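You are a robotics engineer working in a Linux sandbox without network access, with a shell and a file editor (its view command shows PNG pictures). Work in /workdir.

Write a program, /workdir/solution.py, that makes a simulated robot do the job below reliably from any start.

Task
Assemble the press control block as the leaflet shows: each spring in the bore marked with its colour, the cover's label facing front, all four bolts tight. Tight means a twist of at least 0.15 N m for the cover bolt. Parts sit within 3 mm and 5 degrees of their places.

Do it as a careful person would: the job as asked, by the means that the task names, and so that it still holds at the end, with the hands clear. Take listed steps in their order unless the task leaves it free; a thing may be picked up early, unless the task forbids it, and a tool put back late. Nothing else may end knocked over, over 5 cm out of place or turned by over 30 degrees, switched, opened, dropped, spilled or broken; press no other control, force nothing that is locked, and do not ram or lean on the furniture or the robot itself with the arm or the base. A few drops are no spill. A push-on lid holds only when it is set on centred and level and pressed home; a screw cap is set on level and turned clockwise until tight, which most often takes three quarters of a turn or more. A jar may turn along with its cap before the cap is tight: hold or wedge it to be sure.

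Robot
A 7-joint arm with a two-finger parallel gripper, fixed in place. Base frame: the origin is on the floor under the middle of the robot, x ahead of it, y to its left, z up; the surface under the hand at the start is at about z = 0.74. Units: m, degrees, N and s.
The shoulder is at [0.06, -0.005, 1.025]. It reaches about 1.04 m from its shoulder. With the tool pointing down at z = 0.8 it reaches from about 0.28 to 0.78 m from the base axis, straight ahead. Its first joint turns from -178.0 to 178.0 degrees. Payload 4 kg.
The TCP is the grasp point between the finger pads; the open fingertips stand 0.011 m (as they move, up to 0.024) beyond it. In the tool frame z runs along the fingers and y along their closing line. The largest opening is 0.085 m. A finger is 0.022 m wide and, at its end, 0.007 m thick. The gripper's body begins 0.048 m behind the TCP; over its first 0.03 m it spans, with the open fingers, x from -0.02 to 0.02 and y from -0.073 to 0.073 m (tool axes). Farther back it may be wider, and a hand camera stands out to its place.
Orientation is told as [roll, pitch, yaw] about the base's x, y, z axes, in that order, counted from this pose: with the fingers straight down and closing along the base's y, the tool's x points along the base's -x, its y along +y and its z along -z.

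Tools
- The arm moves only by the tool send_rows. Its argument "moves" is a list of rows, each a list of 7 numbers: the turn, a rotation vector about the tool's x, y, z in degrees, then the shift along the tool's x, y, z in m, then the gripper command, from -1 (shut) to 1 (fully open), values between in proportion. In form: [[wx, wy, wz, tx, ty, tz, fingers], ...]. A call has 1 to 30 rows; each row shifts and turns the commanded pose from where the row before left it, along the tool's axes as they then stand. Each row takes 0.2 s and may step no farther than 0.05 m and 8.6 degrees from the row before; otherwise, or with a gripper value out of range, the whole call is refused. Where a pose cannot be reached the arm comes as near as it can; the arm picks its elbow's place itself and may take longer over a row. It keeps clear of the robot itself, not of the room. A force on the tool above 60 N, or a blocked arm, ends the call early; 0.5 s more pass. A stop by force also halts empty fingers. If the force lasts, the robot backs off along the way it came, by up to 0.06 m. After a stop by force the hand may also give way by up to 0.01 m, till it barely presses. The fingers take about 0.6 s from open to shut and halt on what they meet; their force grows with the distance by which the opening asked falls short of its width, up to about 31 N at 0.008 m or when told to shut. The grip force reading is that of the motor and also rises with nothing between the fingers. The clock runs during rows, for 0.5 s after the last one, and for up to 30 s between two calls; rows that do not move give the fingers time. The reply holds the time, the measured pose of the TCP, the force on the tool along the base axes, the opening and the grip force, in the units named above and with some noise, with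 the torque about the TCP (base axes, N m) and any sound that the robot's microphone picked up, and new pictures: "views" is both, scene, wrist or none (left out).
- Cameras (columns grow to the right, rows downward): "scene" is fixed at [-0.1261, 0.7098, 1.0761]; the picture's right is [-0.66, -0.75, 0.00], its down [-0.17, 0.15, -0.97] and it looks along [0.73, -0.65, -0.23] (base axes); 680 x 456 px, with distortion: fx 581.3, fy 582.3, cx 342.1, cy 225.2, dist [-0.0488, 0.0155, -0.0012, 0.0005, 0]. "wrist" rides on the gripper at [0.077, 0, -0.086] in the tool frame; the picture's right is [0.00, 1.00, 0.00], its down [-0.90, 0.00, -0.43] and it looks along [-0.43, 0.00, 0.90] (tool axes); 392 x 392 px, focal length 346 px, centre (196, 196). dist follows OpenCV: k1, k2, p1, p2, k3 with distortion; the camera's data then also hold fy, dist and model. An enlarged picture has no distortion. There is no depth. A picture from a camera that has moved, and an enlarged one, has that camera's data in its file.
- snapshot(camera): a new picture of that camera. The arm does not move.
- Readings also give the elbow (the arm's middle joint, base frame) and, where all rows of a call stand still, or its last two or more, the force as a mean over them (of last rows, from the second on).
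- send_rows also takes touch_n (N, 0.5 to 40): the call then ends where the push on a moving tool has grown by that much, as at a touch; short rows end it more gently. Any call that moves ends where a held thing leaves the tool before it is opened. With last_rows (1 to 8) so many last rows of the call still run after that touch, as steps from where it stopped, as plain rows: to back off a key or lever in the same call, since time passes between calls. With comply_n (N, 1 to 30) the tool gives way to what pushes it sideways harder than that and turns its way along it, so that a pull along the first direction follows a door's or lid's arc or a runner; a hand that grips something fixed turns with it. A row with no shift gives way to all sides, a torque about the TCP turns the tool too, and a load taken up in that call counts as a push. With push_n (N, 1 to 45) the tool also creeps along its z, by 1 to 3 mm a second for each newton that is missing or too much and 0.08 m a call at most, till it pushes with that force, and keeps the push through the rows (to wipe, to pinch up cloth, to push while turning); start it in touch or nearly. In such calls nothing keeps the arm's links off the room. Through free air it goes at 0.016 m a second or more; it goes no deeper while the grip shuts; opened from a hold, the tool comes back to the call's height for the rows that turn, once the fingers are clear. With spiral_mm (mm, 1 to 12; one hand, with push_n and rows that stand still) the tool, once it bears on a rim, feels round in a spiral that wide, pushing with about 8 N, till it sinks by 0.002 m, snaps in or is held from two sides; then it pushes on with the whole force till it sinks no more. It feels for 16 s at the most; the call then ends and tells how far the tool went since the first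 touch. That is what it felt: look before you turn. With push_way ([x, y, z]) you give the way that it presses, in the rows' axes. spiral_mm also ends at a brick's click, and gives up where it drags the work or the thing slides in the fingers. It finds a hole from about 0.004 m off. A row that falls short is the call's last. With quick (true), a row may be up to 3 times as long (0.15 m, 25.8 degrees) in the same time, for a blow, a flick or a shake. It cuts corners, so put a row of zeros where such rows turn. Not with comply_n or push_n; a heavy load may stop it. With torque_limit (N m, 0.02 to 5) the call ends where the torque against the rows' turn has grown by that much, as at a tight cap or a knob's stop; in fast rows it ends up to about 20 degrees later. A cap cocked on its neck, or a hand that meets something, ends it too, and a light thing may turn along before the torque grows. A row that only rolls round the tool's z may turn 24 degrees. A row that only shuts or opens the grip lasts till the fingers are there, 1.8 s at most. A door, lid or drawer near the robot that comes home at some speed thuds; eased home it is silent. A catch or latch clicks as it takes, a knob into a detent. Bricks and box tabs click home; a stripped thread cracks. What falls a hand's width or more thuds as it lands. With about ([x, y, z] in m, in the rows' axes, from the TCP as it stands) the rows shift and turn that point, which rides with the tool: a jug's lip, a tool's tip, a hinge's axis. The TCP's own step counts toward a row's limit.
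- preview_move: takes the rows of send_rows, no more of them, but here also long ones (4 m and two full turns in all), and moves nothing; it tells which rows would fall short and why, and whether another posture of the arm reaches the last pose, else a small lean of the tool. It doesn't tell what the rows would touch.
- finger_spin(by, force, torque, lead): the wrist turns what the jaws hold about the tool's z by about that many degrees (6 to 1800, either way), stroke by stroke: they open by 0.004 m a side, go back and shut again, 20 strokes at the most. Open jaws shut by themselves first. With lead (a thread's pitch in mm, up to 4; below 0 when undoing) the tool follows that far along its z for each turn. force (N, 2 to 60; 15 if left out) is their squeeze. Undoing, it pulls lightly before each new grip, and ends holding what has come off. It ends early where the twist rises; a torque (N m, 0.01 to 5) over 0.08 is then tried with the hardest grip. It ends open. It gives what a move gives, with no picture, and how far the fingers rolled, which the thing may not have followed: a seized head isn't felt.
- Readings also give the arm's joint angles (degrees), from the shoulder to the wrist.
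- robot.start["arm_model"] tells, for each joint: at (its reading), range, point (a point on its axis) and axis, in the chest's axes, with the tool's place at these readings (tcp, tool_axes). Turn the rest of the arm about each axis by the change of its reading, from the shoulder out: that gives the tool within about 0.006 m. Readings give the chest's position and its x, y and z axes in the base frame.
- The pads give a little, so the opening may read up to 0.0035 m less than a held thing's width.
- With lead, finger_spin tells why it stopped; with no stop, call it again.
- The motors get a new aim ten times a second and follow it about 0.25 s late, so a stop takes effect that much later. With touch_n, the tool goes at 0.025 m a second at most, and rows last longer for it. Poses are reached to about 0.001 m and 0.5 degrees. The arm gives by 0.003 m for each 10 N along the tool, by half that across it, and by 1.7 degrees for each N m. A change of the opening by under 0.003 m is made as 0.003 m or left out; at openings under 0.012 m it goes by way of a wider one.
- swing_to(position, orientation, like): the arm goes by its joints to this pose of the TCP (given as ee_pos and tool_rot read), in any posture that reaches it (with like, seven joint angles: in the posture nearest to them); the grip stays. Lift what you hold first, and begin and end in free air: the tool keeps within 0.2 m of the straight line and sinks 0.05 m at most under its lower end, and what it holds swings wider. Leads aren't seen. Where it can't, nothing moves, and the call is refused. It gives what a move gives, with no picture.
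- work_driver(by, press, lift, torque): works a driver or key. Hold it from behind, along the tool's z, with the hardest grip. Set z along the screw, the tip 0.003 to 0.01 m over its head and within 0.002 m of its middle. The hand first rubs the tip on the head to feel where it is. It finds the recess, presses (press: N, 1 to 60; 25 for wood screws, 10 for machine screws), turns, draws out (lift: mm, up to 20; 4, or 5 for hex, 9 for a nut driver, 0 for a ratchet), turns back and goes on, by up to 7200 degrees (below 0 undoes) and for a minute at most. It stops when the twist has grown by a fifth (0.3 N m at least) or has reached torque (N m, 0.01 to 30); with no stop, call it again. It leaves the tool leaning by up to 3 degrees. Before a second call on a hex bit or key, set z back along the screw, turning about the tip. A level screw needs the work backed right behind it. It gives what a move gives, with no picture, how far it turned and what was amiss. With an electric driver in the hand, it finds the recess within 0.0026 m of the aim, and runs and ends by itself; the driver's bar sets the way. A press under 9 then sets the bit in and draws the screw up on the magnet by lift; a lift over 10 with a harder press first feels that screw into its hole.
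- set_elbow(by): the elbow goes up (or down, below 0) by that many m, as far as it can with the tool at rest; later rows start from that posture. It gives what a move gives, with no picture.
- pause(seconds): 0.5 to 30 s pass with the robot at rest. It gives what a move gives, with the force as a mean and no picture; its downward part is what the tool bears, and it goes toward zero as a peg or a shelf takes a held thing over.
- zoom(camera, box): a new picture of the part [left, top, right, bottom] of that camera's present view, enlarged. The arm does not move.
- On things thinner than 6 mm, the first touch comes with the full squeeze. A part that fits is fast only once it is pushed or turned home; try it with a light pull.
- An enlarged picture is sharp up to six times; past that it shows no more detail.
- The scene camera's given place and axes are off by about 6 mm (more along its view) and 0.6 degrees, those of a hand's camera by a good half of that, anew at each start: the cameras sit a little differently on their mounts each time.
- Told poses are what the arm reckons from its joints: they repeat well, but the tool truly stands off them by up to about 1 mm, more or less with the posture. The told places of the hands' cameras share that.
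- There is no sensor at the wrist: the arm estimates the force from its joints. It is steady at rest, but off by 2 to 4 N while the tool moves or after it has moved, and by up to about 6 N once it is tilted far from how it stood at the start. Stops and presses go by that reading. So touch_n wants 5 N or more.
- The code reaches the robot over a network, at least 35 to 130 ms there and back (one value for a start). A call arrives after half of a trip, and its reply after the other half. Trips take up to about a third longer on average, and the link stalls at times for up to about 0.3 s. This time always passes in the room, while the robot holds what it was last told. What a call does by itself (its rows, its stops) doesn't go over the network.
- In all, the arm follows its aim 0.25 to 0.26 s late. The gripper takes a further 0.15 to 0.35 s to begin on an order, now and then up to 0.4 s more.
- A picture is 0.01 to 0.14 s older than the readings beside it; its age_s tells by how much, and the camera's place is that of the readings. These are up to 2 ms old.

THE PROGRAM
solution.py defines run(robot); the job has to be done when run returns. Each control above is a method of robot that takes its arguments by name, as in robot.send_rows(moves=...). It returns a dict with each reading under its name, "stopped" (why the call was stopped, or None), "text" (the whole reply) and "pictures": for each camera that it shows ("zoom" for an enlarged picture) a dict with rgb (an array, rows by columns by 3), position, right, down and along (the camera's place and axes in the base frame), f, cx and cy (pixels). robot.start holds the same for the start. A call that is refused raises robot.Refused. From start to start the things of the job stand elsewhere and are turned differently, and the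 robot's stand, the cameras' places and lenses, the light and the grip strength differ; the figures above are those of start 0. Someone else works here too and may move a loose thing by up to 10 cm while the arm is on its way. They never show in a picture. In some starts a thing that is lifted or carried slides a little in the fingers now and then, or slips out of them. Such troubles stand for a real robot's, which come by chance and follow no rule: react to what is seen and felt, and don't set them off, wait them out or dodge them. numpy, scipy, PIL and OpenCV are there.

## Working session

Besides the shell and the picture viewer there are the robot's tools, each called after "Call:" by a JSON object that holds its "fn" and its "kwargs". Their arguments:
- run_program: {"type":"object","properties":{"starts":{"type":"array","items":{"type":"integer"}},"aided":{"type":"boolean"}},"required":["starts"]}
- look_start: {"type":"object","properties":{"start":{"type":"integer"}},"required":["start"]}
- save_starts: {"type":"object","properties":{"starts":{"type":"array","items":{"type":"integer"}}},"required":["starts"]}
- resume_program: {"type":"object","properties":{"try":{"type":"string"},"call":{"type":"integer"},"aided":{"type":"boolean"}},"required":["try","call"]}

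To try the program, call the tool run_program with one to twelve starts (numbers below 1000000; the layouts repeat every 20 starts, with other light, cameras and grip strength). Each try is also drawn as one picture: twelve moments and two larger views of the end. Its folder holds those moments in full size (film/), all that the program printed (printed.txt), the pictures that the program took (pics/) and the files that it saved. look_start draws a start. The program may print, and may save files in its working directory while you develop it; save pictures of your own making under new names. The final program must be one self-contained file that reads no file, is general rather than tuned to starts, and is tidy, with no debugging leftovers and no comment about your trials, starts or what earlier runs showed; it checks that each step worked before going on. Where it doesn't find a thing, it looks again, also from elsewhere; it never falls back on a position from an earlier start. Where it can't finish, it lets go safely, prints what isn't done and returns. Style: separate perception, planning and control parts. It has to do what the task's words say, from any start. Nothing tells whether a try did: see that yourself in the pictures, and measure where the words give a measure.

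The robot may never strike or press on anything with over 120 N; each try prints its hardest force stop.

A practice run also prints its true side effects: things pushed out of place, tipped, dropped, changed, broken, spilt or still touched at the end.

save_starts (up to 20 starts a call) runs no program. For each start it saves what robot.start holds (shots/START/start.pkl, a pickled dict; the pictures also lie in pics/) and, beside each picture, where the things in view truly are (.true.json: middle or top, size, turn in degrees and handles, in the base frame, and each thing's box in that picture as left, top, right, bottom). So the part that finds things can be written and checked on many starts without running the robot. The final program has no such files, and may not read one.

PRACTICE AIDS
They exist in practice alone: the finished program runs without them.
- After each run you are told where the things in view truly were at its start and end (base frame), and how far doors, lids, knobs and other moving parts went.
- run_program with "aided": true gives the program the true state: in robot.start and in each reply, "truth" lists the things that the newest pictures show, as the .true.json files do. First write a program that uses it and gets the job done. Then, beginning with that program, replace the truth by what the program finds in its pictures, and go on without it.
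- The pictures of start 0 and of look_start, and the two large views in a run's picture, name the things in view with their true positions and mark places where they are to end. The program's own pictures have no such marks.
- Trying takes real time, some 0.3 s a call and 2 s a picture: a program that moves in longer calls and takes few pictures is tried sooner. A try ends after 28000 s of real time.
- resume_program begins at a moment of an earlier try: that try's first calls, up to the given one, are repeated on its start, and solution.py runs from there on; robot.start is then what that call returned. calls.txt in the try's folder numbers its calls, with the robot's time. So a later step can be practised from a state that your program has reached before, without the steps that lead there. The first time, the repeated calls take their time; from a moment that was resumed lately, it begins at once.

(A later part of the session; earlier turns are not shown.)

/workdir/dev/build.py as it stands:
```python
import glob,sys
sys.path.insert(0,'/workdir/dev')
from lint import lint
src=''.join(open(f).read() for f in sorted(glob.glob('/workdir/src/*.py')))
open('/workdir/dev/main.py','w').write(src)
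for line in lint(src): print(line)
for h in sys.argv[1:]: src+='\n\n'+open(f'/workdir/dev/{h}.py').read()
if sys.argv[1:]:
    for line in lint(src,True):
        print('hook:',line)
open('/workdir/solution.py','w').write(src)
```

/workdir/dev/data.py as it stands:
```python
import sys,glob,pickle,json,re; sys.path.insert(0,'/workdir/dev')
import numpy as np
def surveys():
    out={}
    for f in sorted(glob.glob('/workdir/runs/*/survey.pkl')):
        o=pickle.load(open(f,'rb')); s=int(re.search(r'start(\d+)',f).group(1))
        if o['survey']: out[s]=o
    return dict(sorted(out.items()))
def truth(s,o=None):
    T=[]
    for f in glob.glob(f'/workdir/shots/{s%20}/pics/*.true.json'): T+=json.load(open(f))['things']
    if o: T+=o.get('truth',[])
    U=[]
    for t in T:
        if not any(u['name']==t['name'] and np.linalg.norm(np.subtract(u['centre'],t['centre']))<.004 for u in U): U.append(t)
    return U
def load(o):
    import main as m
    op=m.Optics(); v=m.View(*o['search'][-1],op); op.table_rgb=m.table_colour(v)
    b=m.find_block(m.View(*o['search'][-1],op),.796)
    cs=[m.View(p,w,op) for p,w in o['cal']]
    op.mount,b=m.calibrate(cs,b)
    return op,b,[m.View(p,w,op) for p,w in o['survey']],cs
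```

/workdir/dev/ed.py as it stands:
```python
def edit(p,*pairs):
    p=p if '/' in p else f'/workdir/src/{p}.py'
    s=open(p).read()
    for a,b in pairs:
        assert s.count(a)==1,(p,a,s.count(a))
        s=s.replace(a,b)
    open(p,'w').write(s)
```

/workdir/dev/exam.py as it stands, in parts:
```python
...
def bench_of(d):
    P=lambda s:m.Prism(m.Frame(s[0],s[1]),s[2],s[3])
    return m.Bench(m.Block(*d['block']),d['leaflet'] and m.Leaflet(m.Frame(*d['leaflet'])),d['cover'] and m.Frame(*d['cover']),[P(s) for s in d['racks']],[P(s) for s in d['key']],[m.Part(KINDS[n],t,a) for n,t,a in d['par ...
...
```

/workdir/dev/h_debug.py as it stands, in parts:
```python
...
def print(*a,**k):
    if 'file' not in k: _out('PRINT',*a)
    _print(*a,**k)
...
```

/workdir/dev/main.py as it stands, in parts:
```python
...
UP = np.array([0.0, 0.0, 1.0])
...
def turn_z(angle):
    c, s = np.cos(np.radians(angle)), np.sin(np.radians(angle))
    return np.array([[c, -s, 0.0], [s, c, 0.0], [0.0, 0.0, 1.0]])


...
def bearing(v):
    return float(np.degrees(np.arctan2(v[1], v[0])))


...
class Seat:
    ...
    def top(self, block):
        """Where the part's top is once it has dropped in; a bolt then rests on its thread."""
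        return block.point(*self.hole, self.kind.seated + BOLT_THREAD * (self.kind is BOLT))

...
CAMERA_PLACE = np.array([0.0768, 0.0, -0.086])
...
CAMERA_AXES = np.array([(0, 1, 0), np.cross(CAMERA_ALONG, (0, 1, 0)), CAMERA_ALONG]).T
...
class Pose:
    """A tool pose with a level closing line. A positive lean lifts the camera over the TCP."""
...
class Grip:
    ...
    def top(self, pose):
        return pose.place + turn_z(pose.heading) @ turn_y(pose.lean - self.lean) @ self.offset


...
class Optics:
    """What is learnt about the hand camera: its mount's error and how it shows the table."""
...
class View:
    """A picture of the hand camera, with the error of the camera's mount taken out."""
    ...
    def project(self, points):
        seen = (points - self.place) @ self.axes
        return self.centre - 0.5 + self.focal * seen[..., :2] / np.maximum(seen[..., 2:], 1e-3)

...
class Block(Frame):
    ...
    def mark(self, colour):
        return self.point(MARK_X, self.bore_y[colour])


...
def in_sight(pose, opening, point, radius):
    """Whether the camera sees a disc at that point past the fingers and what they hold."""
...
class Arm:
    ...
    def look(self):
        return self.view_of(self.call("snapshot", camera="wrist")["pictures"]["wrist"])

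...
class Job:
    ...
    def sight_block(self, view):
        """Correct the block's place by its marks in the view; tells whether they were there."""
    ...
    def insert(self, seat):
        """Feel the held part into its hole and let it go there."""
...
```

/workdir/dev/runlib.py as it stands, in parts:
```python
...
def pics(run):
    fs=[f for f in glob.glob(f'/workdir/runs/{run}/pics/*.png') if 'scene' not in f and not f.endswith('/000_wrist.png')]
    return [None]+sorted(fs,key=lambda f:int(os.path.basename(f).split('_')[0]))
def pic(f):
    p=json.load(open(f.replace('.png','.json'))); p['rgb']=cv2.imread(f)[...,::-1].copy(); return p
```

```bash
cd /workdir; cat src/b_view.py src/h_arm.py
```

```text
# ======================================================================================
# Perception
# ======================================================================================

# Hues are told against the table's, as the logarithms of red and of blue over green.
GREY = np.array([0.24, 0.09])
PAINTS = {"green": (-0.72, -0.42), "red": (1.46, 0.0), "blue": (-0.26, 0.82), "brass": (0.6, -0.7)}


@dataclass
class Optics:
    """What is learnt about the hand camera: its mount's error and how it shows the table."""
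    mount: np.ndarray = field(default_factory=lambda: np.zeros(6))
    table_rgb: np.ndarray = field(default_factory=lambda: np.array([130.0, 160.0, 134.0]))


def table_colour(view):
    """The table's colour in the view; None if it shows too little of the table."""
    red, green, blue = cv2.split(cv2.GaussianBlur(view.rgb, (0, 0), 2))
    table = (green > 1.06 * red) & (green > 1.04 * blue) & (green > 60)
    return np.median(view.rgb[table], axis=0) if table.mean() > 0.1 else None


class View:
    """A picture of the hand camera, with the error of the camera's mount taken out."""

    def __init__(self, picture, opening, optics):
        self.table_rgb = optics.table_rgb
        self.shades = {}
        self.rgb = picture["rgb"].astype(np.float32)
        self.focal = float(picture["f"])
        self.centre = np.array([picture["cx"], picture["cy"]], float)
        self.opening = opening
        told = np.array([picture["right"], picture["down"], picture["along"]], float).T
        self.told_axes = Rotation.from_matrix(told).as_matrix()
        self.told_place = np.array(picture["position"], float)
        self.tool_axes = self.told_axes @ CAMERA_AXES.T
        self.tool_place = self.told_place - self.tool_axes @ CAMERA_PLACE
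        self.set_mount(optics.mount)

    def set_mount(self, mount):
        self.place = self.told_place + self.told_axes @ mount[:3]
        self.axes = self.told_axes @ Rotation.from_rotvec(mount[3:]).as_matrix()

    def project(self, points):
        seen = (points - self.place) @ self.axes
        return self.centre - 0.5 + self.focal * seen[..., :2] / np.maximum(seen[..., 2:], 1e-3)

    def on_level(self, pixels, z):
        """Where the pixels' rays meet the level plane at height z."""
        slope = (np.asarray(pixels, float) + 0.5 - self.centre) / self.focal
        rays = slope @ self.axes[:, :2].T + self.axes[:, 2]
        return self.place + rays * ((z - self.place[2]) / np.minimum(rays[..., 2:], -1e-3))

    def pixel_size(self, point):
        return float((point - self.place) @ self.axes[:, 2]) / self.focal

    def pick(self, image, pixels):
        """The image's values at the pixels; zero outside of it."""
        flat = pixels.reshape(-1, 2).astype(np.float32)
        count = len(flat)
        grid = np.resize(flat, (count // 1024 + 1, 1024, 2))
        values = cv2.remap(image, grid, None, cv2.INTER_LINEAR, borderValue=0)
        return values.reshape(-1, *image.shape[2:])[:count].reshape(
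            *pixels.shape[:-1], *image.shape[2:])

    def sample(self, image, points):
        return self.pick(image, self.project(points))

    def blot(self, mask, corners):
        """Clear from the mask what a convex body with these corners covers."""
        if np.min((corners - self.place) @ self.axes[:, 2]) > 0.01:
            cv2.fillConvexPoly(mask, cv2.convexHull(self.project(corners).round().astype(np.int32)), 0)

    @cached_property
    def clear(self):
        """One where the fingers don't hide the room."""
        mask = np.ones(self.rgb.shape[:2], np.float32)
        for corners in finger_corners(self.opening):
            self.blot(mask, self.tool_place + corners @ self.tool_axes.T)
        return mask

    @cached_property
    def gradients(self):
        smooth = cv2.GaussianBlur(np.sqrt(self.rgb + 8), (0, 0), 1.1)
        return [cv2.Sobel(smooth, cv2.CV_32F, *order, scale=1 / 8) for order in ((1, 0), (0, 1))]

    def edge_strength(self, pixels, normals):
        """How sharply the picture changes across the normals at the pixels."""
        along_x, along_y = (self.pick(image, pixels) for image in self.gradients)
        across = along_x * normals[..., :1] + along_y * normals[..., 1:]
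        beside = along_x * normals[..., 1:] - along_y * normals[..., :1]
        return np.maximum(np.linalg.norm(across, axis=-1) - np.linalg.norm(beside, axis=-1), 0)

    @cached_property
    def relative(self):
        """Red, green and blue as shares of the table's."""
        return ((cv2.GaussianBlur(self.rgb, (0, 0), 0.6) + 6) / (self.table_rgb + 6)).astype(np.float32)

    @cached_property
    def hue(self):
        return np.log(self.relative[..., ::2] / self.relative[..., 1:2])

    def paint(self, colour):
        way = np.subtract(PAINTS[colour], (0, 0) if colour == "green" else GREY)
        seen = self.hue - (PAINTS[colour] - way)
        share = seen @ way / (way @ way)
        aside = np.abs(seen @ (way[1], -way[0])) / (way @ way)
        return 2.5 * (share - np.maximum(aside - 0.15, 0) - 0.25)

    def shade(self, look):
        """From zero to one: how much each pixel shows of a paint, grey, white, dark or the table."""
        if look not in self.shades:
            if look in PAINTS:
                amount = self.paint(look)
            elif look == "grey":
                amount = 1.5 * self.hue[..., 0] / GREY[0] - 0.25
            elif look == "white":
                amount = np.minimum(self.shade("grey"), 4 * (self.relative[..., 0] - 0.9))
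            elif look == "dark":
                amount = np.minimum(2 * self.shade("grey"), 2.5 * (0.85 - self.relative.max(axis=-1)))
            else:
                amount = np.linalg.norm(self.hue - (-0.02, 0), axis=-1) < 0.14
            self.shades[look] = np.clip(amount, 0, 1).astype(np.float32)
        return self.shades[look]


# ---- Fitting outlines to edges ----

FAINT_EDGE = 0.12


@dataclass
class Outline:
    """Points on a thing's edges and the edges' directions there."""
    points: np.ndarray
    tangents: np.ndarray

    def __add__(self, other):
        return Outline(np.vstack([self.points, other.points]),
                       np.vstack([self.tangents, other.tangents]))

    def placed(self, origin, axes=np.eye(3)):
        return Outline(origin + self.points @ axes.T, self.tangents @ axes.T)

    def only(self, keep):
        return Outline(self.points[keep], self.tangents[keep])

    def seen_in(self, view):
        """The points' pixels and the edges' normals in the picture."""
        pixels = view.project(self.points)
        ahead = unit(view.project(self.points + 0.1 * MM * self.tangents) - pixels + 1e-9)
        return pixels, ahead[:, ::-1] * (1, -1)


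def arc(radius, centre=(0, 0, 0), middle=0.0, span=360.0, count=40):
    """A level arc around the bearing `middle`."""
    count = max(4, round(count * span / 360))
    angles = np.radians(middle + span * ((np.arange(count) + 0.5) / count - 0.5))
    cos, sin, zero = np.cos(angles), np.sin(angles), np.zeros(count)
    return Outline(np.asarray(centre) + radius * np.c_[cos, sin, zero], np.c_[-sin, cos, zero])


def line(start, end, count):
    points = np.linspace(start, end, count + 2)[1:-1]
    return Outline(points, np.tile(unit(np.subtract(end, start)), (count, 1)))


def joined(outlines):
    outlines = list(outlines)
    return sum(outlines[1:], outlines[0])


def edge_score(strength):
    return np.mean(strength / (strength + 2 * FAINT_EDGE), axis=-1)


def shift_scores(view, outline, shifts):
    """How well the outline lies on the picture's edges after each of the shifts."""
    _, normals = outline.seen_in(view)
    return np.concatenate(
        [edge_score(view.edge_strength(view.project(outline.points + some[:, None]), normals))
         for some in np.array_split(shifts, len(shifts) // 1000 + 1)])


def level_shifts(reach, step):
    ticks = np.arange(-reach, reach + step / 2, step)
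    x, y = np.meshgrid(ticks, ticks)
    return np.c_[x.ravel(), y.ravel(), np.zeros(x.size)][np.hypot(x, y).ravel() <= reach]


def nearest_edges(view, outline, reach):
    """For each point: its pixel, its normal, the way to the nearest edge and that edge's weight."""
    pixels, normals = outline.seen_in(view)
    offsets = np.arange(-reach - 0.5, reach + 0.6, 0.5)
    strength = view.edge_strength(pixels[:, None] + offsets[:, None] * normals[:, None],
                                  normals[:, None])
    before, middle, after = strength[:, :-2], strength[:, 1:-1], strength[:, 2:]
    peaks = np.where((middle >= before) & (middle > after), middle, 0)
    peaks = peaks / (peaks + FAINT_EDGE)
    rows = np.arange(len(pixels))
    best = np.argmax(peaks * np.exp(-0.5 * (offsets[1:-1] / reach) ** 2), axis=1)
    a, b, c = before[rows, best], middle[rows, best], after[rows, best]
    fine = np.clip(0.25 * (a - c) / np.minimum(a - 2 * b + c, -1e-6), -0.25, 0.25)
    return pixels, normals, offsets[1:-1][best] + fine, peaks[rows, best]


def share_on_edges(view, outline):
    _, _, offset, weight = nearest_edges(view, outline, 2.5)
    return np.mean((np.abs(offset) < 1.3) & (weight > 0.5))


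def fit_outline(views, outline_of, guess, spread):
    """Adjust the parameters of `outline_of` to the edges in the views.

    `spread` tells how far each parameter may be off. Returns the parameters and the share of
    the outline that lies on edges.
    """
    guess, spread = np.asarray(guess, float), np.asarray(spread, float)
    values = guess
    for reach in (4.0, 2.5, 1.5):
        found = [nearest_edges(view, outline_of(values), reach) for view in views]

        def misfit(scaled):
            points = outline_of(guess + scaled * spread).points
            gaps = [weight * (np.sum((view.project(points) - pixels) * normals, axis=1) - offset)
                    for view, (pixels, normals, offset, weight) in zip(views, found)]
            return np.concatenate(gaps + [0.5 * scaled])

        fit = least_squares(misfit, (values - guess) / spread, loss="cauchy", f_scale=0.25 * reach)
        values = guess + fit.x * spread
    return values, float(np.mean([share_on_edges(view, outline_of(values)) for view in views]))


def locate(view, outline, near, reach):
    """Find an outline that lies level within `reach` of `near`: its place and how well it fits."""
    step = max(1.5 * view.pixel_size(near), reach / 45)
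    shifts = level_shifts(reach, step)
    rough = near + shifts[np.argmax(shift_scores(view, outline.placed(near), shifts))]
    shift, share = fit_outline([view], lambda xy: outline.placed(rough + (*xy, 0)),
                               (0, 0), (MM, MM))
    return rough + (*shift, 0), share


# ======================================================================================
# Control
# ======================================================================================

class Trouble(Exception):
    """A step went wrong in a way that another attempt may mend."""


class Dropped(Trouble):
    """The held thing has left the fingers."""


class Arm:
    """Moves the tool along poses, works the gripper and takes pictures."""

    LONGEST_STEP, WIDEST_TURN, WIDEST_ROLL, MOST_ROWS = 0.047, 7.5, 23.5, 30
    FINEST_PIXEL, ELBOW_DRIFT = 0.18 * MM, 0.12

    def __init__(self, robot):
        self.robot = robot
        self.optics = Optics()
        self.bias = np.zeros(3)
        self.note(robot.start)
        self.fingers = self.finger_command(self.opening)

    def call(self, control, **arguments):
        try:
            return getattr(self.robot, control)(**arguments)
        except self.robot.Refused as refusal:
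            raise Trouble(f"{control} was refused: {refusal}") from None

    def note(self, reply):
        self.reply = reply
        self.opening = reply["grip_width"]
        self.place = reply["ee_pos"] + self.bias
        self.axes = Rotation.from_euler("xyz", reply["tool_rot"], degrees=True).as_matrix() @ TOOL_DOWN

    @property
    def pose(self):
        """The measured pose; its heading tells how far the wrist is wound."""
        heading = bearing(self.axes[:, 1]) - 90
        along = self.axes[:, 2] @ turn_z(heading)
        wound = natural_heading(self.place) + self.reply["joint angles"][6]
        return Pose(self.place, wound + wrap(heading - wound),
                    float(np.degrees(np.arctan2(-along[0], -along[2]))))

    @staticmethod
    def finger_command(opening):
        return float(np.clip(2 * opening / FULL_OPENING - 1, -1, 1))

    def still_rows(self, count):
        return [[0, 0, 0, 0, 0, 0, self.fingers]] * count

    def rows_along(self, poses, step):
        """Rows from the measured pose through the poses, so that no error builds up."""
        rows, start, place, axes = [], self.pose, self.place, self.axes
        for goal in poses:
            turn = np.hypot(goal.heading - start.heading, goal.lean - start.lean)
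            count = int(max(np.linalg.norm(goal.place - start.place) / step,
                            turn / self.WIDEST_TURN)) + 1
            for share in np.arange(1, count + 1) / count:
                pose = start.toward(goal, share)
                turn = Rotation.from_matrix(axes.T @ pose.axes).as_rotvec(degrees=True)
                rows.append([*turn.tolist(), *((pose.place - place) @ axes).tolist(), self.fingers])
                place, axes = pose.place, pose.axes
            start = goal
        return rows

    def send(self, rows, **options):
        """Run the rows; tells whether a touch that was asked for ended them."""
        for first in range(0, len(rows), self.MOST_ROWS):
            self.note(self.call("send_rows", moves=rows[first:first + self.MOST_ROWS], **options))
            stop = self.reply["stopped"]
            if stop and "left the tool" in stop:
                raise Dropped("it slipped out of the fingers")
            if stop and ("as was asked" in stop or "torque" in stop):
                return True
            if stop:
                raise Trouble(stop)
        return False

    def move(self, *poses, step=LONGEST_STEP, rest=0, **options):
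        return self.send(self.rows_along(poses, step) + self.still_rows(rest), **options)

    def roll(self, by, **options):
        """Turn the tool clockwise about its own axis."""
        count = int(abs(by) / self.WIDEST_ROLL) + 1
        return self.send([[0, 0, by / count, 0, 0, 0, self.fingers]] * count, **options)

    def error_to(self, pose):
        """How far the fingertips are from where the pose has them."""
        turn = Rotation.from_matrix(self.axes.T @ pose.axes).magnitude()
        return max(np.linalg.norm(self.place - pose.place), 0.05 * turn)

    def settle(self, pose, tolerance=0.35 * MM):
        """Correct what the last move left over."""
        for _ in range(3):
            if self.error_to(pose) < tolerance:
                return
            self.move(pose, rest=1)
        if self.error_to(pose) > tolerance + 1.5 * MM:
            trace("short", goal=pose.place, h=pose.heading, l=pose.lean, at=self.place, q=self.reply["joint angles"])
            raise Trouble("the arm falls short of its pose")

    def open_to(self, opening):
        self.fingers = self.finger_command(opening)
        self.send(self.still_rows(1))

    def grasp(self, width, play):
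        """Shut the fingers; tells whether they hold something of that width, or up to `play` less."""
        self.open_to(0)
        if self.opening > width + 1.5 * MM:
            self.send(self.still_rows(3))
        return -play - 2.5 * MM < self.opening - width < 2.5 * MM

    def raise_elbow(self):
        """Bring the elbow back up if it has drifted to the side."""
        _, normal = wrist_of(self.pose)
        if abs((self.reply["elbow"] - SHOULDER) @ normal) > self.ELBOW_DRIFT:
            q = self.reply["joint angles"]
            self.note(self.call("set_elbow", by=0.3))
            trace("elbow", q=q, to=self.reply["joint angles"])

    @property
    def twisted(self):
        """Whether the shoulder or the wrist has swung round from the usual posture."""
        swing, pitch, _, _, twist, bend, _ = self.reply["joint angles"]
        return pitch < 0 or bend < 0 or abs(twist) > 120 or abs(swing - bearing(wrist_of(self.pose)[0])) > 90

    def untwist(self):
        """In free air: go back to the usual posture."""
        if self.twisted:
            trace("swing", q=self.reply["joint angles"])
            pose = self.pose
            roll = float(np.clip(pose.heading - natural_heading(pose.place), -170, 170))
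            self.note(self.call("swing_to", position=list(self.reply["ee_pos"]),
                                orientation=list(self.reply["tool_rot"]),
                                like=[bearing(wrist_of(pose)[0]), 25, 0, 85, 0, 70, roll]))
            trace("swung", q=self.reply["joint angles"])

    def view_of(self, picture):
        """The picture as a view. Its camera's place also shows how far the arm's readings are off."""
        view = View(picture, self.opening, self.optics)
        self.bias = self.bias + 0.25 * np.clip(view.tool_place - self.place, -MM, MM)
        self.note(self.reply)
        return view

    def look(self):
        return self.view_of(self.call("snapshot", camera="wrist")["pictures"]["wrist"])

    def look_closely(self, points, margin):
        """An enlarged picture that holds the points and `margin` around them."""
        seen = ((np.atleast_2d(points) - self.place) @ self.axes - CAMERA_PLACE) @ CAMERA_AXES
        camera = self.robot.start["pictures"]["wrist"]
        pixels = (camera["cx"], camera["cy"]) + camera["f"] * seen[:, :2] / seen[:, 2:]
        size = len(camera["rgb"])
        scale = camera["f"] / seen[:, 2].min()
        half = np.ptp(pixels, axis=0).max() / 2 + scale * margin + 0.02 * camera["f"]
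        half = float(np.clip(half, min(scale * self.FINEST_PIXEL, 1) * size / 2, size / 2))
        x, y = np.clip((pixels.min(axis=0) + pixels.max(axis=0)) / 2, half, size - half).tolist()
        reply = self.call("zoom", camera="wrist", box=[x - half, y - half, x + half, y + half])
        return self.view_of(reply["pictures"]["zoom"])
```

```bash
cd /workdir; ls shots | head -50; python3 - <<'E'
import pickle,glob,numpy as np
from scipy.spatial.transform import Rotation
for f in sorted(glob.glob('shots/*/start.pkl')):
    s=pickle.load(open(f,'rb'))
    p=s['pictures']['wrist']
    R=Rotation.from_euler('xyz',s['tool_rot'],degrees=True).as_matrix()@np.diag([-1,1,-1.])
    print(f,p['f'],p['cx'],p['cy'],p['rgb'].shape,np.round((np.array(p['position'])-s['ee_pos'])@R,4),np.round(np.array(p['along'])@R,3), [k for k in p if k not in('rgb','position','right','down','along','f','cx','cy')])
E
ls runs | tail -30; ls runs/039_start87/pics | tail -5
```

```text
0
1
10
11
12
13
14
15
16
17
18
19
2
3
4
5
6
7
8
9
shots/0/start.pkl 345.5 196.0 196.0 (392, 392, 3) [ 0.0762 -0.0005 -0.0862] [-0.429  0.     0.903] ['age_s']
shots/1/start.pkl 345.5 196.0 196.0 (392, 392, 3) [ 0.0763 -0.     -0.0858] [-0.431 -0.001  0.902] ['age_s']
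shots/10/start.pkl 345.5 196.0 196.0 (392, 392, 3) [ 0.0769 -0.0005 -0.0859] [-0.431 -0.002  0.902] ['age_s']
shots/11/start.pkl 345.5 196.0 196.0 (392, 392, 3) [ 0.0771  0.0003 -0.086 ] [-0.43  -0.001  0.903] ['age_s']
shots/12/start.pkl 345.5 196.0 196.0 (392, 392, 3) [ 0.0763 -0.0004 -0.0851] [-0.431 -0.001  0.902] ['age_s']
shots/13/start.pkl 345.5 196.0 196.0 (392, 392, 3) [ 0.0771  0.0003 -0.0856] [-0.43   0.     0.903] ['age_s']
shots/14/start.pkl 345.5 196.0 196.0 (392, 392, 3) [ 0.0769 -0.0002 -0.0861] [-0.43  -0.002  0.903] ['age_s']
shots/15/start.pkl 345.5 196.0 196.0 (392, 392, 3) [ 0.0766  0.0003 -0.086 ] [-0.431  0.     0.902] ['age_s']
shots/16/start.pkl 345.5 196.0 196.0 (392, 392, 3) [ 0.0766  0.0002 -0.0859] [-0.433  0.     0.902] ['age_s']
shots/17/start.pkl 345.5 196.0 196.0 (392, 392, 3) [ 0.077   0.0005 -0.0861] [-0.432 -0.     0.902] ['age_s']
shots/18/start.pkl 345.5 196.0 196.0 (392, 392, 3) [ 0.0764  0.0001 -0.086 ] [-0.429  0.001  0.903] ['age_s']
shots/19/start.pkl 345.5 196.0 196.0 (392, 392, 3) [ 0.0772 -0.0007 -0.0859] [-0.43   0.     0.903] ['age_s']
shots/2/start.pkl 345.5 196.0 196.0 (392, 392, 3) [ 0.077   0.0004 -0.0862] [-0.431  0.002  0.902] ['age_s']
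shots/3/start.pkl 345.5 196.0 196.0 (392, 392, 3) [ 0.0774  0.0002 -0.086 ] [-0.43  -0.     0.903] ['age_s']
shots/4/start.pkl 345.5 196.0 196.0 (392, 392, 3) [ 0.0772 -0.0005 -0.0863] [-0.43   0.     0.903] ['age_s']
shots/5/start.pkl 345.5 196.0 196.0 (392, 392, 3) [ 0.0773  0.     -0.0858] [-0.429  0.001  0.903] ['age_s']
shots/6/start.pkl 345.5 196.0 196.0 (392, 392, 3) [ 0.0767 -0.0003 -0.0858] [-0.431 -0.     0.902] ['age_s']
shots/7/start.pkl 345.5 196.0 196.0 (392, 392, 3) [ 0.0763 -0.0004 -0.0859] [-0.43   0.001  0.903] ['age_s']
shots/8/start.pkl 345.5 196.0 196.0 (392, 392, 3) [ 0.0765  0.0002 -0.0857] [-0.431  0.     0.902] ['age_s']
shots/9/start.pkl 345.5 196.0 196.0 (392, 392, 3) [ 0.0771 -0.0005 -0.086 ] [-0.43   0.001  0.903] ['age_s']
036_start56
036_start57
036_start58
036_start59
037_start29
037_start4
037_start42
037_start5
038_start5
038_start60
038_start61
038_start63
038_start66
038_start67
038_start70
038_start72
038_start74
038_start76
038_start78
038_start79
039_start80
039_start81
039_start83
039_start84
039_start86
039_start87
039_start88
039_start91
039_start93
039_start99
614_wrist.png
617_zoom.json
617_zoom.png
620_wrist.json
620_wrist.png
```

```bash
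cd /workdir; cat src/c_block.py; cat dev/check_plan.py; cat dev/h_inject.py dev/h_cfg.py dev/h_debug.py dev/h_loose.py
```

```text
# ---- The block and the camera's mount ----

@dataclass
class Block(Frame):
    """The block's frame, with the place along it of each colour's bore."""
    bore_y: dict

    @property
    def table(self):
        return float(self.origin[2] - BLOCK_SIZE[2])

    @property
    def solid(self):
        return Prism(self, tuple(BLOCK_SIZE[:2] / 2))

    def mark(self, colour):
        return self.point(MARK_X, self.bore_y[colour])


def find_marks(view, level, tolerance):
    """The round colour marks that could lie at this height, as (colour, place)."""
    marks = []
    for colour in COLOURS:
        mask = (view.shade(colour) * view.clear > 0.35).astype(np.uint8)
        for rim in cv2.findContours(mask, cv2.RETR_EXTERNAL, cv2.CHAIN_APPROX_NONE)[0]:
            rim = rim[:, 0]
            if len(rim) < 8 or rim.min() < 1 or rim.max() > len(mask) - 2:
                continue
            points = view.on_level(rim, level)
            moments = cv2.moments((points[:, :2] - points[0, :2]).astype(np.float32) / MM)
            if moments["m00"] <= 0:
                continue
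            place = points[0] + np.array([moments["m10"], moments["m01"], 0]) / moments["m00"] * MM
            pixel = view.pixel_size(place)
            radii = np.linalg.norm(points - place, axis=1) + pixel / 2
            if (abs(radii.mean() - MARK_RADIUS) < tolerance * MARK_RADIUS + pixel / 2
                    and radii.std() < 0.06 * MARK_RADIUS + 0.3 * pixel):
                marks.append((colour, place))
    return marks


def find_block(view, level):
    """The block, from its three marks in a row and the bores behind them; None if unseen."""
    marks = find_marks(view, level, tolerance=0.4)
    for first, middle, last in permutations(marks, 3):
        span = first[1] - last[1]
        if (len({first[0], middle[0], last[0]}) < 3
                or abs(np.linalg.norm(span) / (2 * BORE_PITCH) - 1) > 0.12
                or np.linalg.norm(last[1] + span / 2 - middle[1]) > 3 * MM):
            continue
        yaw = wrap(bearing(span) - 90)
        block = Block(middle[1] - turn_z(yaw) @ (MARK_X, 0, 0), yaw,
                      {first[0]: BORE_PITCH, middle[0]: 0.0, last[0]: -BORE_PITCH})
        behind, before = (np.array([block.point(MARK_X + x, y) for y in np.linspace(-0.09, 0.09, 30)
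                                    for x in side * np.array([0.012, 0.02, 0.05, 0.065])])
                          for side in (1, -1))
        table = view.shade("table")
        if view.sample(table, behind).mean() < 0.25 < view.sample(table, before).mean():
            return block
    return None


def sight_marks(view, block, reach):
    """Where the view shows the block's marks, if within `reach` of their places."""
    return {colour: locate(view, arc(MARK_RADIUS), place, MM)[0]
            for colour, place in find_marks(view, block.origin[2], tolerance=0.2)
            if flat_distance(place, block.mark(colour)) < reach}


def calibrate(views, block):
    """The camera's mount and the block's frame that agree with all sightings of the marks."""
    sightings = [(view, colour, view.project(place)) for view in views
                 for colour, place in sight_marks(view, block, reach=0.03).items()]
    if len({id(view) for view, _, _ in sightings}) < 0.7 * len(views):
        return None
    spread = np.array([5 * MM] * 3 + [0.008] * 3 + [0.03] * 3 + [5.0])

    def solution(scaled):
        values = scaled * spread
        return values[:6], replace(block, origin=block.origin + values[6:9],
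                                   yaw=block.yaw + values[9])

    def misfit(scaled):
        mount, placed = solution(scaled)
        for view in views:
            view.set_mount(mount)
        gaps = [(view.project(placed.mark(colour)) - pixel) * view.pixel_size(placed.mark(colour))
                for view, colour, pixel in sightings]
        return np.r_[np.ravel(gaps) / (0.3 * MM), scaled]

    fit = least_squares(misfit, np.zeros(10), loss="soft_l1", f_scale=2.0)
    if np.median(np.abs(fit.fun[:-10])) > 2.5:
        return None
    return solution(fit.x)


from exam import *; from main import *; import time
for s,d in pickle.load(open('benches.pkl','rb')).items():
    if len(sys.argv)>1 and str(s) not in sys.argv[1:]: continue
    bench=bench_of(d); b=bench.block; out=[]; t0=time.time(); worst=1
    out.append('sv%d cal%d'%(len(survey_poses(b)),len(with_room(bench,calibration_poses(b),hand_spheres(.085)))))
    for seat in assembly_seats(b)+[None]+bolt_seats():
        if seat is None:
            p=plan_cover(bench); out.append('C%d/%d/%d/v%d'%(p[0].lean,p[1],p[2]*1000,len(side_views(bench,bench.cover))) if p else 'NOCOVER'); bench.cover=None; bench.covered=True; continue
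        p=plan_transfer(bench,seat,[q for q in bench.parts if q.kind is seat.kind])
        if not p: out.append('FAIL'+seat.kind.name); continue
        part,h,grip=p; pl=plan_placing(bench,seat,grip); bench.parts.remove(part); w=2*seat.kind.radius
        take=grip.pose(part.top,h); room=clearance([take],hand_spheres(w+.008),bench.solids(),b.table)[0]
        sp=np.vstack([hand_spheres(w),Grasp(take,w,part.spheres).held_spheres])
        r=plan_route(bench,take,grip.pose(seat.hover(b),pl[0]),sp); rr=clearance(r[:-1],sp,bench.solids(),b.table).min() if r[:-1] else 1; worst=min(worst,rr)
        out.append('%d%s%s%s%s'%(grip.lean,(lambda a:'a%d'%round(a*1000) if abs(a)>.001 else '')(grip.offset[0]-top_grip(w,seat.kind.grip_depth,grip.lean).offset[0]),'!%d'%(room*1000) if room<.006 else '','d%d'%(pl[1]*1000) if pl[1]>.013 else '','U' if not all(reachable(q,.008) for q in r) else ''))
        bench.filled.append(seat)
    print(s,'%.0fs'%(time.time()-t0),'%.0f'%(worst*1000),*out)
import random as _rnd
_R=_rnd.Random(); _I={'arm':False,'done':set()}
_P={'cover':INJECT_COVER,'part':INJECT_PART}
_send=Arm.send
def _send2(self,rows,**o):
    if _I['arm'] and len(rows)>3 and _S['job'].held:
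        _I['arm']=False
        k=_R.randint(max(2,int(len(rows)*INJECT_FROM)),len(rows)); rows=rows[:k+1]
        self.fingers=self.finger_command(self.opening+.012)
        rows=[r if i<k-1 else r[:6]+[self.fingers] for i,r in enumerate(rows)]+self.still_rows(2)
        try: _send(self,rows,**o)
        except Dropped: pass
        _out('INJECT',np.round(self.place,3),'beside %.0f'%(1000*_S['job'].bench.block.solid.beside(self.place)))
        raise Dropped('let go on purpose')
    return _send(self,rows,**o)
Arm.send=_send2
def _wrap(name,key):
    f=getattr(Job,name)
    def g(self,*a):
        _S['job']=self; _I['arm']=False
        if not _I['done']: _R.seed(str(self.arm.robot.start['pictures']['scene']['position'])); _I['done'].add(0)
        r=f(self,*a)
        if (name,a) not in _I['done']:
            _I['done'].add((name,a)); _I['arm']=_R.random()<_P[key]
        return r
    setattr(Job,name,g)
_wrap('fetch','part'); _wrap('fetch_cover','cover')
INJECT_COVER,INJECT_PART,INJECT_FROM=1,0,.55
import time as _time, traceback as _tb
_S={'truth':[],'t':0,'n':0,'t0':_time.time()}
_NAME={'cage':'valve cage','poppet':'hollow poppet','dowel':'dowel pin','orifice':'brass orifice','bolt':'cover bolt','tight bolt':'cover bolt','cover':'control cover','key':'key',**{f'{c} spring':f'{c} poppet spring' for c in COLOURS}}
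_log=open('trace.txt','w'); _q=open('joints.txt','w')
def _out(*a):
    print('%.0f p%d'%(_S['t'],_S['n']),*a,file=_log,flush=True)
def trace(*words,**values):
    extra=''
    if words[0] in('HAND','SEAT') and _S['truth']:
        T=[t for t in _S['truth'] if _NAME[words[1]] in t['name']]
        if T:
            top=values['top']/1000; t=min(T,key=lambda t:np.linalg.norm(t['centre']-top))
            L=next((k.length for k in (CAGE,POPPET,DOWEL,ORIFICE,BOLT,*SPRINGS.values()) if words[1].endswith(k.name)),.062 if words[1]=='key' else .032)
            d=(np.array(t['centre'])+UP*L/2-top)@turn_z(values.get('heading',0))*1000
            extra='TRUE d=%s tilt=%s yaw=%s'%(np.round(d,1).tolist(),t.get('tilt'),t.get('yaw'))
    if words[0]=='EXAM' and _S['truth']:
        T=[t for t in _S['truth'] if _NAME[words[1]] in t['name']]
        if T:
            t=min(T,key=lambda t:np.linalg.norm(t['centre']-values.get('mid',values['near'])/1000))
            extra='TRUE %s tilt=%s yaw=%s'%(t['centre'],t.get('tilt'),t.get('yaw'))
    _out(*words,*['%s=%s'%(k,np.round(np.array(v,float),2).tolist()) for k,v in values.items()],extra)
class _Spy:
    def __init__(s,r):
        s.r=r; s.start=dict(r.start); s.Refused=r.Refused
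        if 'wrist' not in s.start.get('pictures',{}): s.start['pictures']=r.snapshot(camera='wrist')['pictures']
    def __getattr__(s,name):
        f=getattr(s.r,name)
        def call(**k):
            r=f(**k)
            if r.get('pictures'): _S['n']+=1; _S['truth']=r.get('truth') or []
            _S['t']=r.get('time',_S['t'])
            if 'joint angles' in r: _q.write('%.1f %s %s %s\n'%(_S['t'],name,r['ee_pos'],r['joint angles'])); _q.flush()
            if r.get('stopped') and ('as was asked' not in r['stopped'] or 'torque_limit' in k): _out('STOP',name,r['stopped'],r.get('ee_pos'),r.get('grip_width'))
            for key in r:
                if 'sound' in key or 'heard' in key: _out('SOUND',key,r[key])
            return r
        return call
import pickle as _pk
_identify=identify; _ex=[]
def _pic(v): return dict(rgb=v.rgb.astype(np.uint8),f=v.focal,cx=v.centre[0],cy=v.centre[1],position=v.told_place,right=v.told_axes[:,0],down=v.told_axes[:,1],along=v.told_axes[:,2])
def _plain(b):
    P=lambda s:(s.frame.origin,s.frame.yaw,s.half,s.radius)
    return dict(block=(b.block.origin,b.block.yaw,b.block.bore_y),leaflet=b.leaflet and (b.leaflet.frame.origin,b.leaflet.frame.yaw),cover=b.cover and (b.cover.origin,b.cover.yaw),racks=[P(s) for s in b.racks],key=[P(s) for s in b.key],parts=[(p.kind.name,p.top,p.axis) for p in b.parts],filled=[(s.kind.name,s.hole) for s in b.filled],covered=b.covered,free=b.free)
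def identify(views,bench,kind,near):
    _ex.append(dict(views=[(_pic(v),v.opening) for v in views],optics=(_S['arm'].optics.mount,_S['arm'].optics.table_rgb),bench=_plain(bench),kind=kind.name,near=near,truth=_S['truth'],t=_S['t']))
    _pk.dump(_ex,open('exam.pkl','wb'))
    return _identify(views,bench,kind,near)
_init=Arm.__init__
def _init2(self,robot): _init(self,robot); _S['arm']=self
Arm.__init__=_init2
_attempt=Job.attempt; _states=[]
def _attempt2(self,name,*a):
    if self.bench:
        _states.append(dict(name=name,t=_S['t'],optics=(self.arm.optics.mount,self.arm.optics.table_rgb),bench=_plain(self.bench),bias=self.arm.bias))
        _pk.dump(_states,open('states.pkl','wb'))
    _out('STEP',name)
    return _attempt(self,name,*a)
Job.attempt=_attempt2
_run=run
_print=print
def print(*a,**k):
    if 'file' not in k: _out('PRINT',*a)
    _print(*a,**k)
def run(robot):
    try: _run(_Spy(robot))
    except Exception: _print(_tb.format_exc()[-900:]); _out(_tb.format_exc())
    _print('sim %.0f real %.0f pics %d'%(_S['t'],_time.time()-_S['t0'],_S['n']))
_steps=Job.steps
Job.steps=lambda self:_steps(self)[:-4]
ATTEMPTS=5
```

```bash
cd /workdir; grep -n -A14 "STEP orifice" runs/039_start87/trace.txt | cut -c1-200; cat dev/exam.py dev/runlib.py dev/resurvey.py
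```

```text
90:310 p48 STEP orifice
91-315 p49 locate orifice share=1.0 moved=[0.8, -1.01, 0.0] painted=1.0 
92-315 p49 plan orifice lean=10.0 roll=10.0 top=[651.42, -82.75, 763.91] 
93-324 p49 took width=12.1 short=0.0 
94-329 p50 HAND orifice top=[595.87, 71.91, 854.83] heading=77.69 TRUE d=[-0.1, 0.9, 1.2] tilt=0 yaw=141.0
95-336 p51 block moved=[0.32, 0.27, 0.0] yaw=0.05 
96-341 p52 HAND orifice top=[596.32, 73.51, 856.12] heading=77.72 TRUE d=[-0.6, 0.2, 0.9] tilt=0 yaw=142.0
97-347 p53 block moved=[0.36, 0.19, 0.0] yaw=0.09 
98-352 p54 HAND orifice top=[595.82, 73.33, 855.45] heading=77.73 TRUE d=[-0.3, -0.2, 0.5] tilt=0 yaw=141.0
99-358 p55 block moved=[0.1, -0.11, 0.0] yaw=-0.17 
100-358 p55 PRINT orifice: its hole is not to be seen
101-366 p55 set down short=0.0 
102-375 p56 block moved=[0.17, 0.21, 0.0] yaw=0.01 
103-399 p68 body cost=104.32 at=[562.09, -128.09, 759.69] angles=[177.03, 0.07, 1.58] 
104-399 p68 stock 6 [('orifice', [0.651, -0.083])] 
from data import *
import cv2, main as m
KINDS={k.name:k for k in m.PARTS_LIST}
NAME={'cage':'valve cage','poppet':'hollow poppet','dowel':'dowel pin','orifice':'brass orifice','bolt':'cover bolt','cover':'control cover',**{f'{c} spring':f'{c} poppet spring' for c in m.COLOURS}}
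def bench_of(d):
    P=lambda s:m.Prism(m.Frame(s[0],s[1]),s[2],s[3])
    return m.Bench(m.Block(*d['block']),d['leaflet'] and m.Leaflet(m.Frame(*d['leaflet'])),d['cover'] and m.Frame(*d['cover']),[P(s) for s in d['racks']],[P(s) for s in d['key']],[m.Part(KINDS[n],t,a) for n,t,a in d['parts']],d['free'],[m.Seat(KINDS[n],h,'') for n,h in d['filled']],d['covered'])
def exams(pat='*'):
    for f in sorted(glob.glob(f'/workdir/runs/{pat}/exam.pkl')):
        for i,e in enumerate(pickle.load(open(f,'rb'))):
            op=m.Optics(*e['optics']); e['id']=f.split('/')[-2]+':%d'%i
            e['V']=[m.View(p,w,op) for p,w in e['views']]; e['B']=bench_of(e['bench']); e['K']=KINDS.get(e['kind'])
            T=[t for t in e['truth'] if NAME[e['kind']] in t['name']]
            e['T']=min(T,key=lambda t:np.linalg.norm(t['centre']-e['near'])) if T else None
            if e['T'] and np.linalg.norm(e['T']['centre']-e['near'])>.06: e['T']=None
            yield e
def sheet(ims,n=6,size=260,out='/workdir/dev/t.png'):
    ims=[cv2.resize(a,(size,size),interpolation=cv2.INTER_AREA) for a in ims]
    while len(ims)%n: ims.append(ims[0]*0)
    cv2.imwrite(out,np.vstack([np.hstack(ims[i:i+n]) for i in range(0,len(ims),n)])[...,::-1])
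from data import *; import cv2, os
def pics(run):
    fs=[f for f in glob.glob(f'/workdir/runs/{run}/pics/*.png') if 'scene' not in f and not f.endswith('/000_wrist.png')]
    return [None]+sorted(fs,key=lambda f:int(os.path.basename(f).split('_')[0]))
def pic(f):
    p=json.load(open(f.replace('.png','.json'))); p['rgb']=cv2.imread(f)[...,::-1].copy(); return p
from runlib import *; from exam import *
import main as M
def rebuild(run):
    P=pics(run); st=pickle.load(open(f'/workdir/runs/{run}/states.pkl','rb'))
    st=[s for s in st if s['name']!='survey'][0]
    n=int(re.search(r'p(\d+) stock',open(f'/workdir/runs/{run}/trace.txt').read()).group(1))
    o=M.Optics(*st['optics']); b=M.Block(*st['bench']['block'])
    V=[M.View(pic(f),.085,o) for f in P[1:n+1]]
    V=[v for v in V if abs(v.place[2]-1.17)<.025]
    return V,b,st
if __name__=='__main__':
    V,b,st=rebuild(sys.argv[1]); print(len(V))
    ch=M.Chart(V,b); B=M.survey_bench(ch,M.Bench(b)); print(B.cover)
    blue=ch.mean('blue',.032); tot,cnt=ch.sums('blue',.032)
    for box in ch.boxes(cv2.blur(blue,(3,3))>.7,.032,.018): print(np.round(box.frame.origin,3),np.round(np.array(box.half)*2000))
    rgb=np.dstack([blue,ch.bare*.6,np.clip(cnt/6,0,1)])
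    cv2.imwrite('t.png',np.hstack([cv2.resize((rgb*255).astype(np.uint8),(490,784)),np.vstack([np.hstack([V[i].rgb,V[i+1].rgb]) for i in (2,4)])[...,::-1].astype(np.uint8)]))
```

```bash
cd /workdir; python3 dev/build.py; cd dev; cat > dbg1.py <<'E'
from resurvey import *
run='039_start87'
P=pics(run); st=pickle.load(open(f'/workdir/runs/{run}/states.pkl','rb'))
st=[s for s in st if s['name']=='orifice'][0]
o=M.Optics(*st['optics']); print(o.mount); B=bench_of(st['bench']); b=B.block
v=M.View(pic(P[50]),.012,o)
print(v.rgb.shape,v.focal,v.centre)
ax=v.tool_axes; h=M.bearing(ax[:,1])-90; al=ax[:,2]@M.turn_z(h)
pose=M.Pose(v.tool_place,h,np.degrees(np.arctan2(-al[0],-al[2])))
for c in M.COLOURS:
    m_=b.mark(c); s=((m_-pose.place)@pose.axes-M.CAMERA_PLACE)@M.CAMERA_AXES
    s2=(m_-v.place)@v.axes
    print(c,v.project(m_),s[:2]/s[2],s[2],s2[:2]/s2[2],M.in_sight(pose,.012,m_,M.MARK_RADIUS))
E
python3 dbg1.py; python3 - <<'E'
import pickle,glob,numpy as np
a=[]
for f in glob.glob('/workdir/runs/03[5-9]*/states.pkl'):
    st=pickle.load(open(f,'rb')); a.append(st[-1]['optics'][0])
a=np.array(a); print(np.abs(a).max(0),a.std(0))
E
```

```text
[-0.00648361  0.00097049  0.01033543  0.00188255 -0.00329791  0.00070276]
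(392, 392, 3) 911.5 [ 83.6 207.9]
green [438.41681932 608.25063831] [0.33529633 0.42049654] 0.20168602656014673 [0.38981549 0.43977031] False
red [404.35003515 370.02534649] [0.29633334 0.17242536] 0.1868510223106889 [0.35244107 0.17841508] True
blue [364.07324589  88.3741691 ] [ 0.25064985 -0.11843412] 0.17201601806123112 [ 0.3082537  -0.13058237] True
[0.00648361 0.00506296 0.01159032 0.00893499 0.00759143 0.0035462 ] [0.00238354 0.00187118 0.00465141 0.00355349 0.00336202 0.00154357]
```

```bash
cd /workdir; cat dev/ed.py; python3 - <<'E'
import sys; sys.path.insert(0,'dev')
from ed import edit
edit('h_arm',("""        seen = ((np.atleast_2d(points) - self.place) @ self.axes - CAMERA_PLACE) @ CAMERA_AXES
        camera =""","""        mount = self.optics.mount
        seen = ((np.atleast_2d(points) - self.place) @ self.axes - CAMERA_PLACE) @ CAMERA_AXES
        seen = (seen - mount[:3]) @ Rotation.from_rotvec(mount[3:]).as_matrix()
        camera ="""))
edit('g_plan',("< 0.52 * seen","< 0.49 * seen"))
edit('i_job',("                if self.sight_block(view):\n                    return heading, seat.top(block) + UP * drop + play","                if self.sight_block(view) or self.sight_block(self.arm.look()):\n                    return heading, seat.top(block) + UP * drop + play"))
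E
python3 dev/build.py h_debug; cd dev; timeout 560 python3 check_plan.py
```

```text
def edit(p,*pairs):
    p=p if '/' in p else f'/workdir/src/{p}.py'
    s=open(p).read()
    for a,b in pairs:
        assert s.count(a)==1,(p,a,s.count(a))
        s=s.replace(a,b)
    open(p,'w').write(s)
0 6s 13 sv12 cal8 0 0 10 0 0 10d14 0 0 0 10 0 0 C0/90/7/v21 0 0 0 0
1 5s 15 sv12 cal8 0 0 0 0 0 31d14 0 0 0 10 0 0 C0/90/7/v20 0 0 0 0
2 4s 14 sv12 cal8 0 0 10 0 0 10d14 0 0 0 0 10 18 C0/-90/7/v17 0 0 10 10
3 4s 16 sv12 cal8 0 0 18 0 10d14 18d14 0 0 0 10 0 0 C0/90/7/v19 0 0 0 0
4 4s 16 sv12 cal8 0 10 31d14 0 0 0 0 10 0 10 0 10 C0/-90/7/v18 0 0 0 10
5 8s 15 sv12 cal8 0 0 10 0 18d14 31d14 0 0 0 10 0 0a-7 C0/90/7/v18 0 0 0 0
6 5s 17 sv12 cal8 0 0 0 0 0 18d14 0 0 0 10 0 10 C0/-90/7/v19 0 0 0 0
7 6s 16 sv12 cal8 0 0 0 0 0 0 0 0 0 10a7!4 0 0 C0/90/3/v17 0 0 0 0
8 6s 13 sv12 cal8 0 0 18 0 0 25d14 0 0 0 10 0 0 C0/-90/3/v21 0 0 0 0
9 5s 16 sv12 cal8 0 0 10 0 0 31d14 0 0 0 10 0 25 C0/-90/7/v17 0 10 10 10
10 6s 16 sv12 cal8 0 0 10 0 0 10d14 0 0 0 10 0 0 C0/90/7/v18 0 0 0 0
11 6s 16 sv12 cal8 0 0 0 0 0 25d14 0 0 0 10 0 0 C0/-90/7/v17 0 0 0 0
12 6s 16 sv12 cal8 0 18 25 0 0 0 0 0 0 18 0 0a-4 C0/90/7/v27 0 0 0 0
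13 5s 17 sv12 cal8 0 0 18 0 0 0 0 0 0 10 0 0 C0/-90/7/v19 0 0 10 10
14 4s 16 sv12 cal8 0 0 10 0 10d14 37d14 0 0 0 10 0 0 C0/90/3/v18 0 0 0 0
15 4s 16 sv12 cal8 0 0 18 0 0 0 0 0 0 10 0 10 C0/-90/7/v18 0 0 0 0
16 7s 15 sv12 cal8 0 0 0 0 0 31d14 0 10 10 10 0 0 C0/90/7/v27 0 0 0 0
17 6s 16 sv12 cal8 0 0 0 0 0 18d14 0 0 0 10 0 10 C0/90/7/v17 0 0 0 0
18 5s 15 sv12 cal8 0 10 25 0 0 10d14 0 0 0 10 0 0 C0/90/7/v20 0 0 0 10
19 4s 15 sv12 cal8 0 0 0 0 0 18d14 0 0 0 0 10 0a7!4 C0/90/7/v23 0 10 10 10
```

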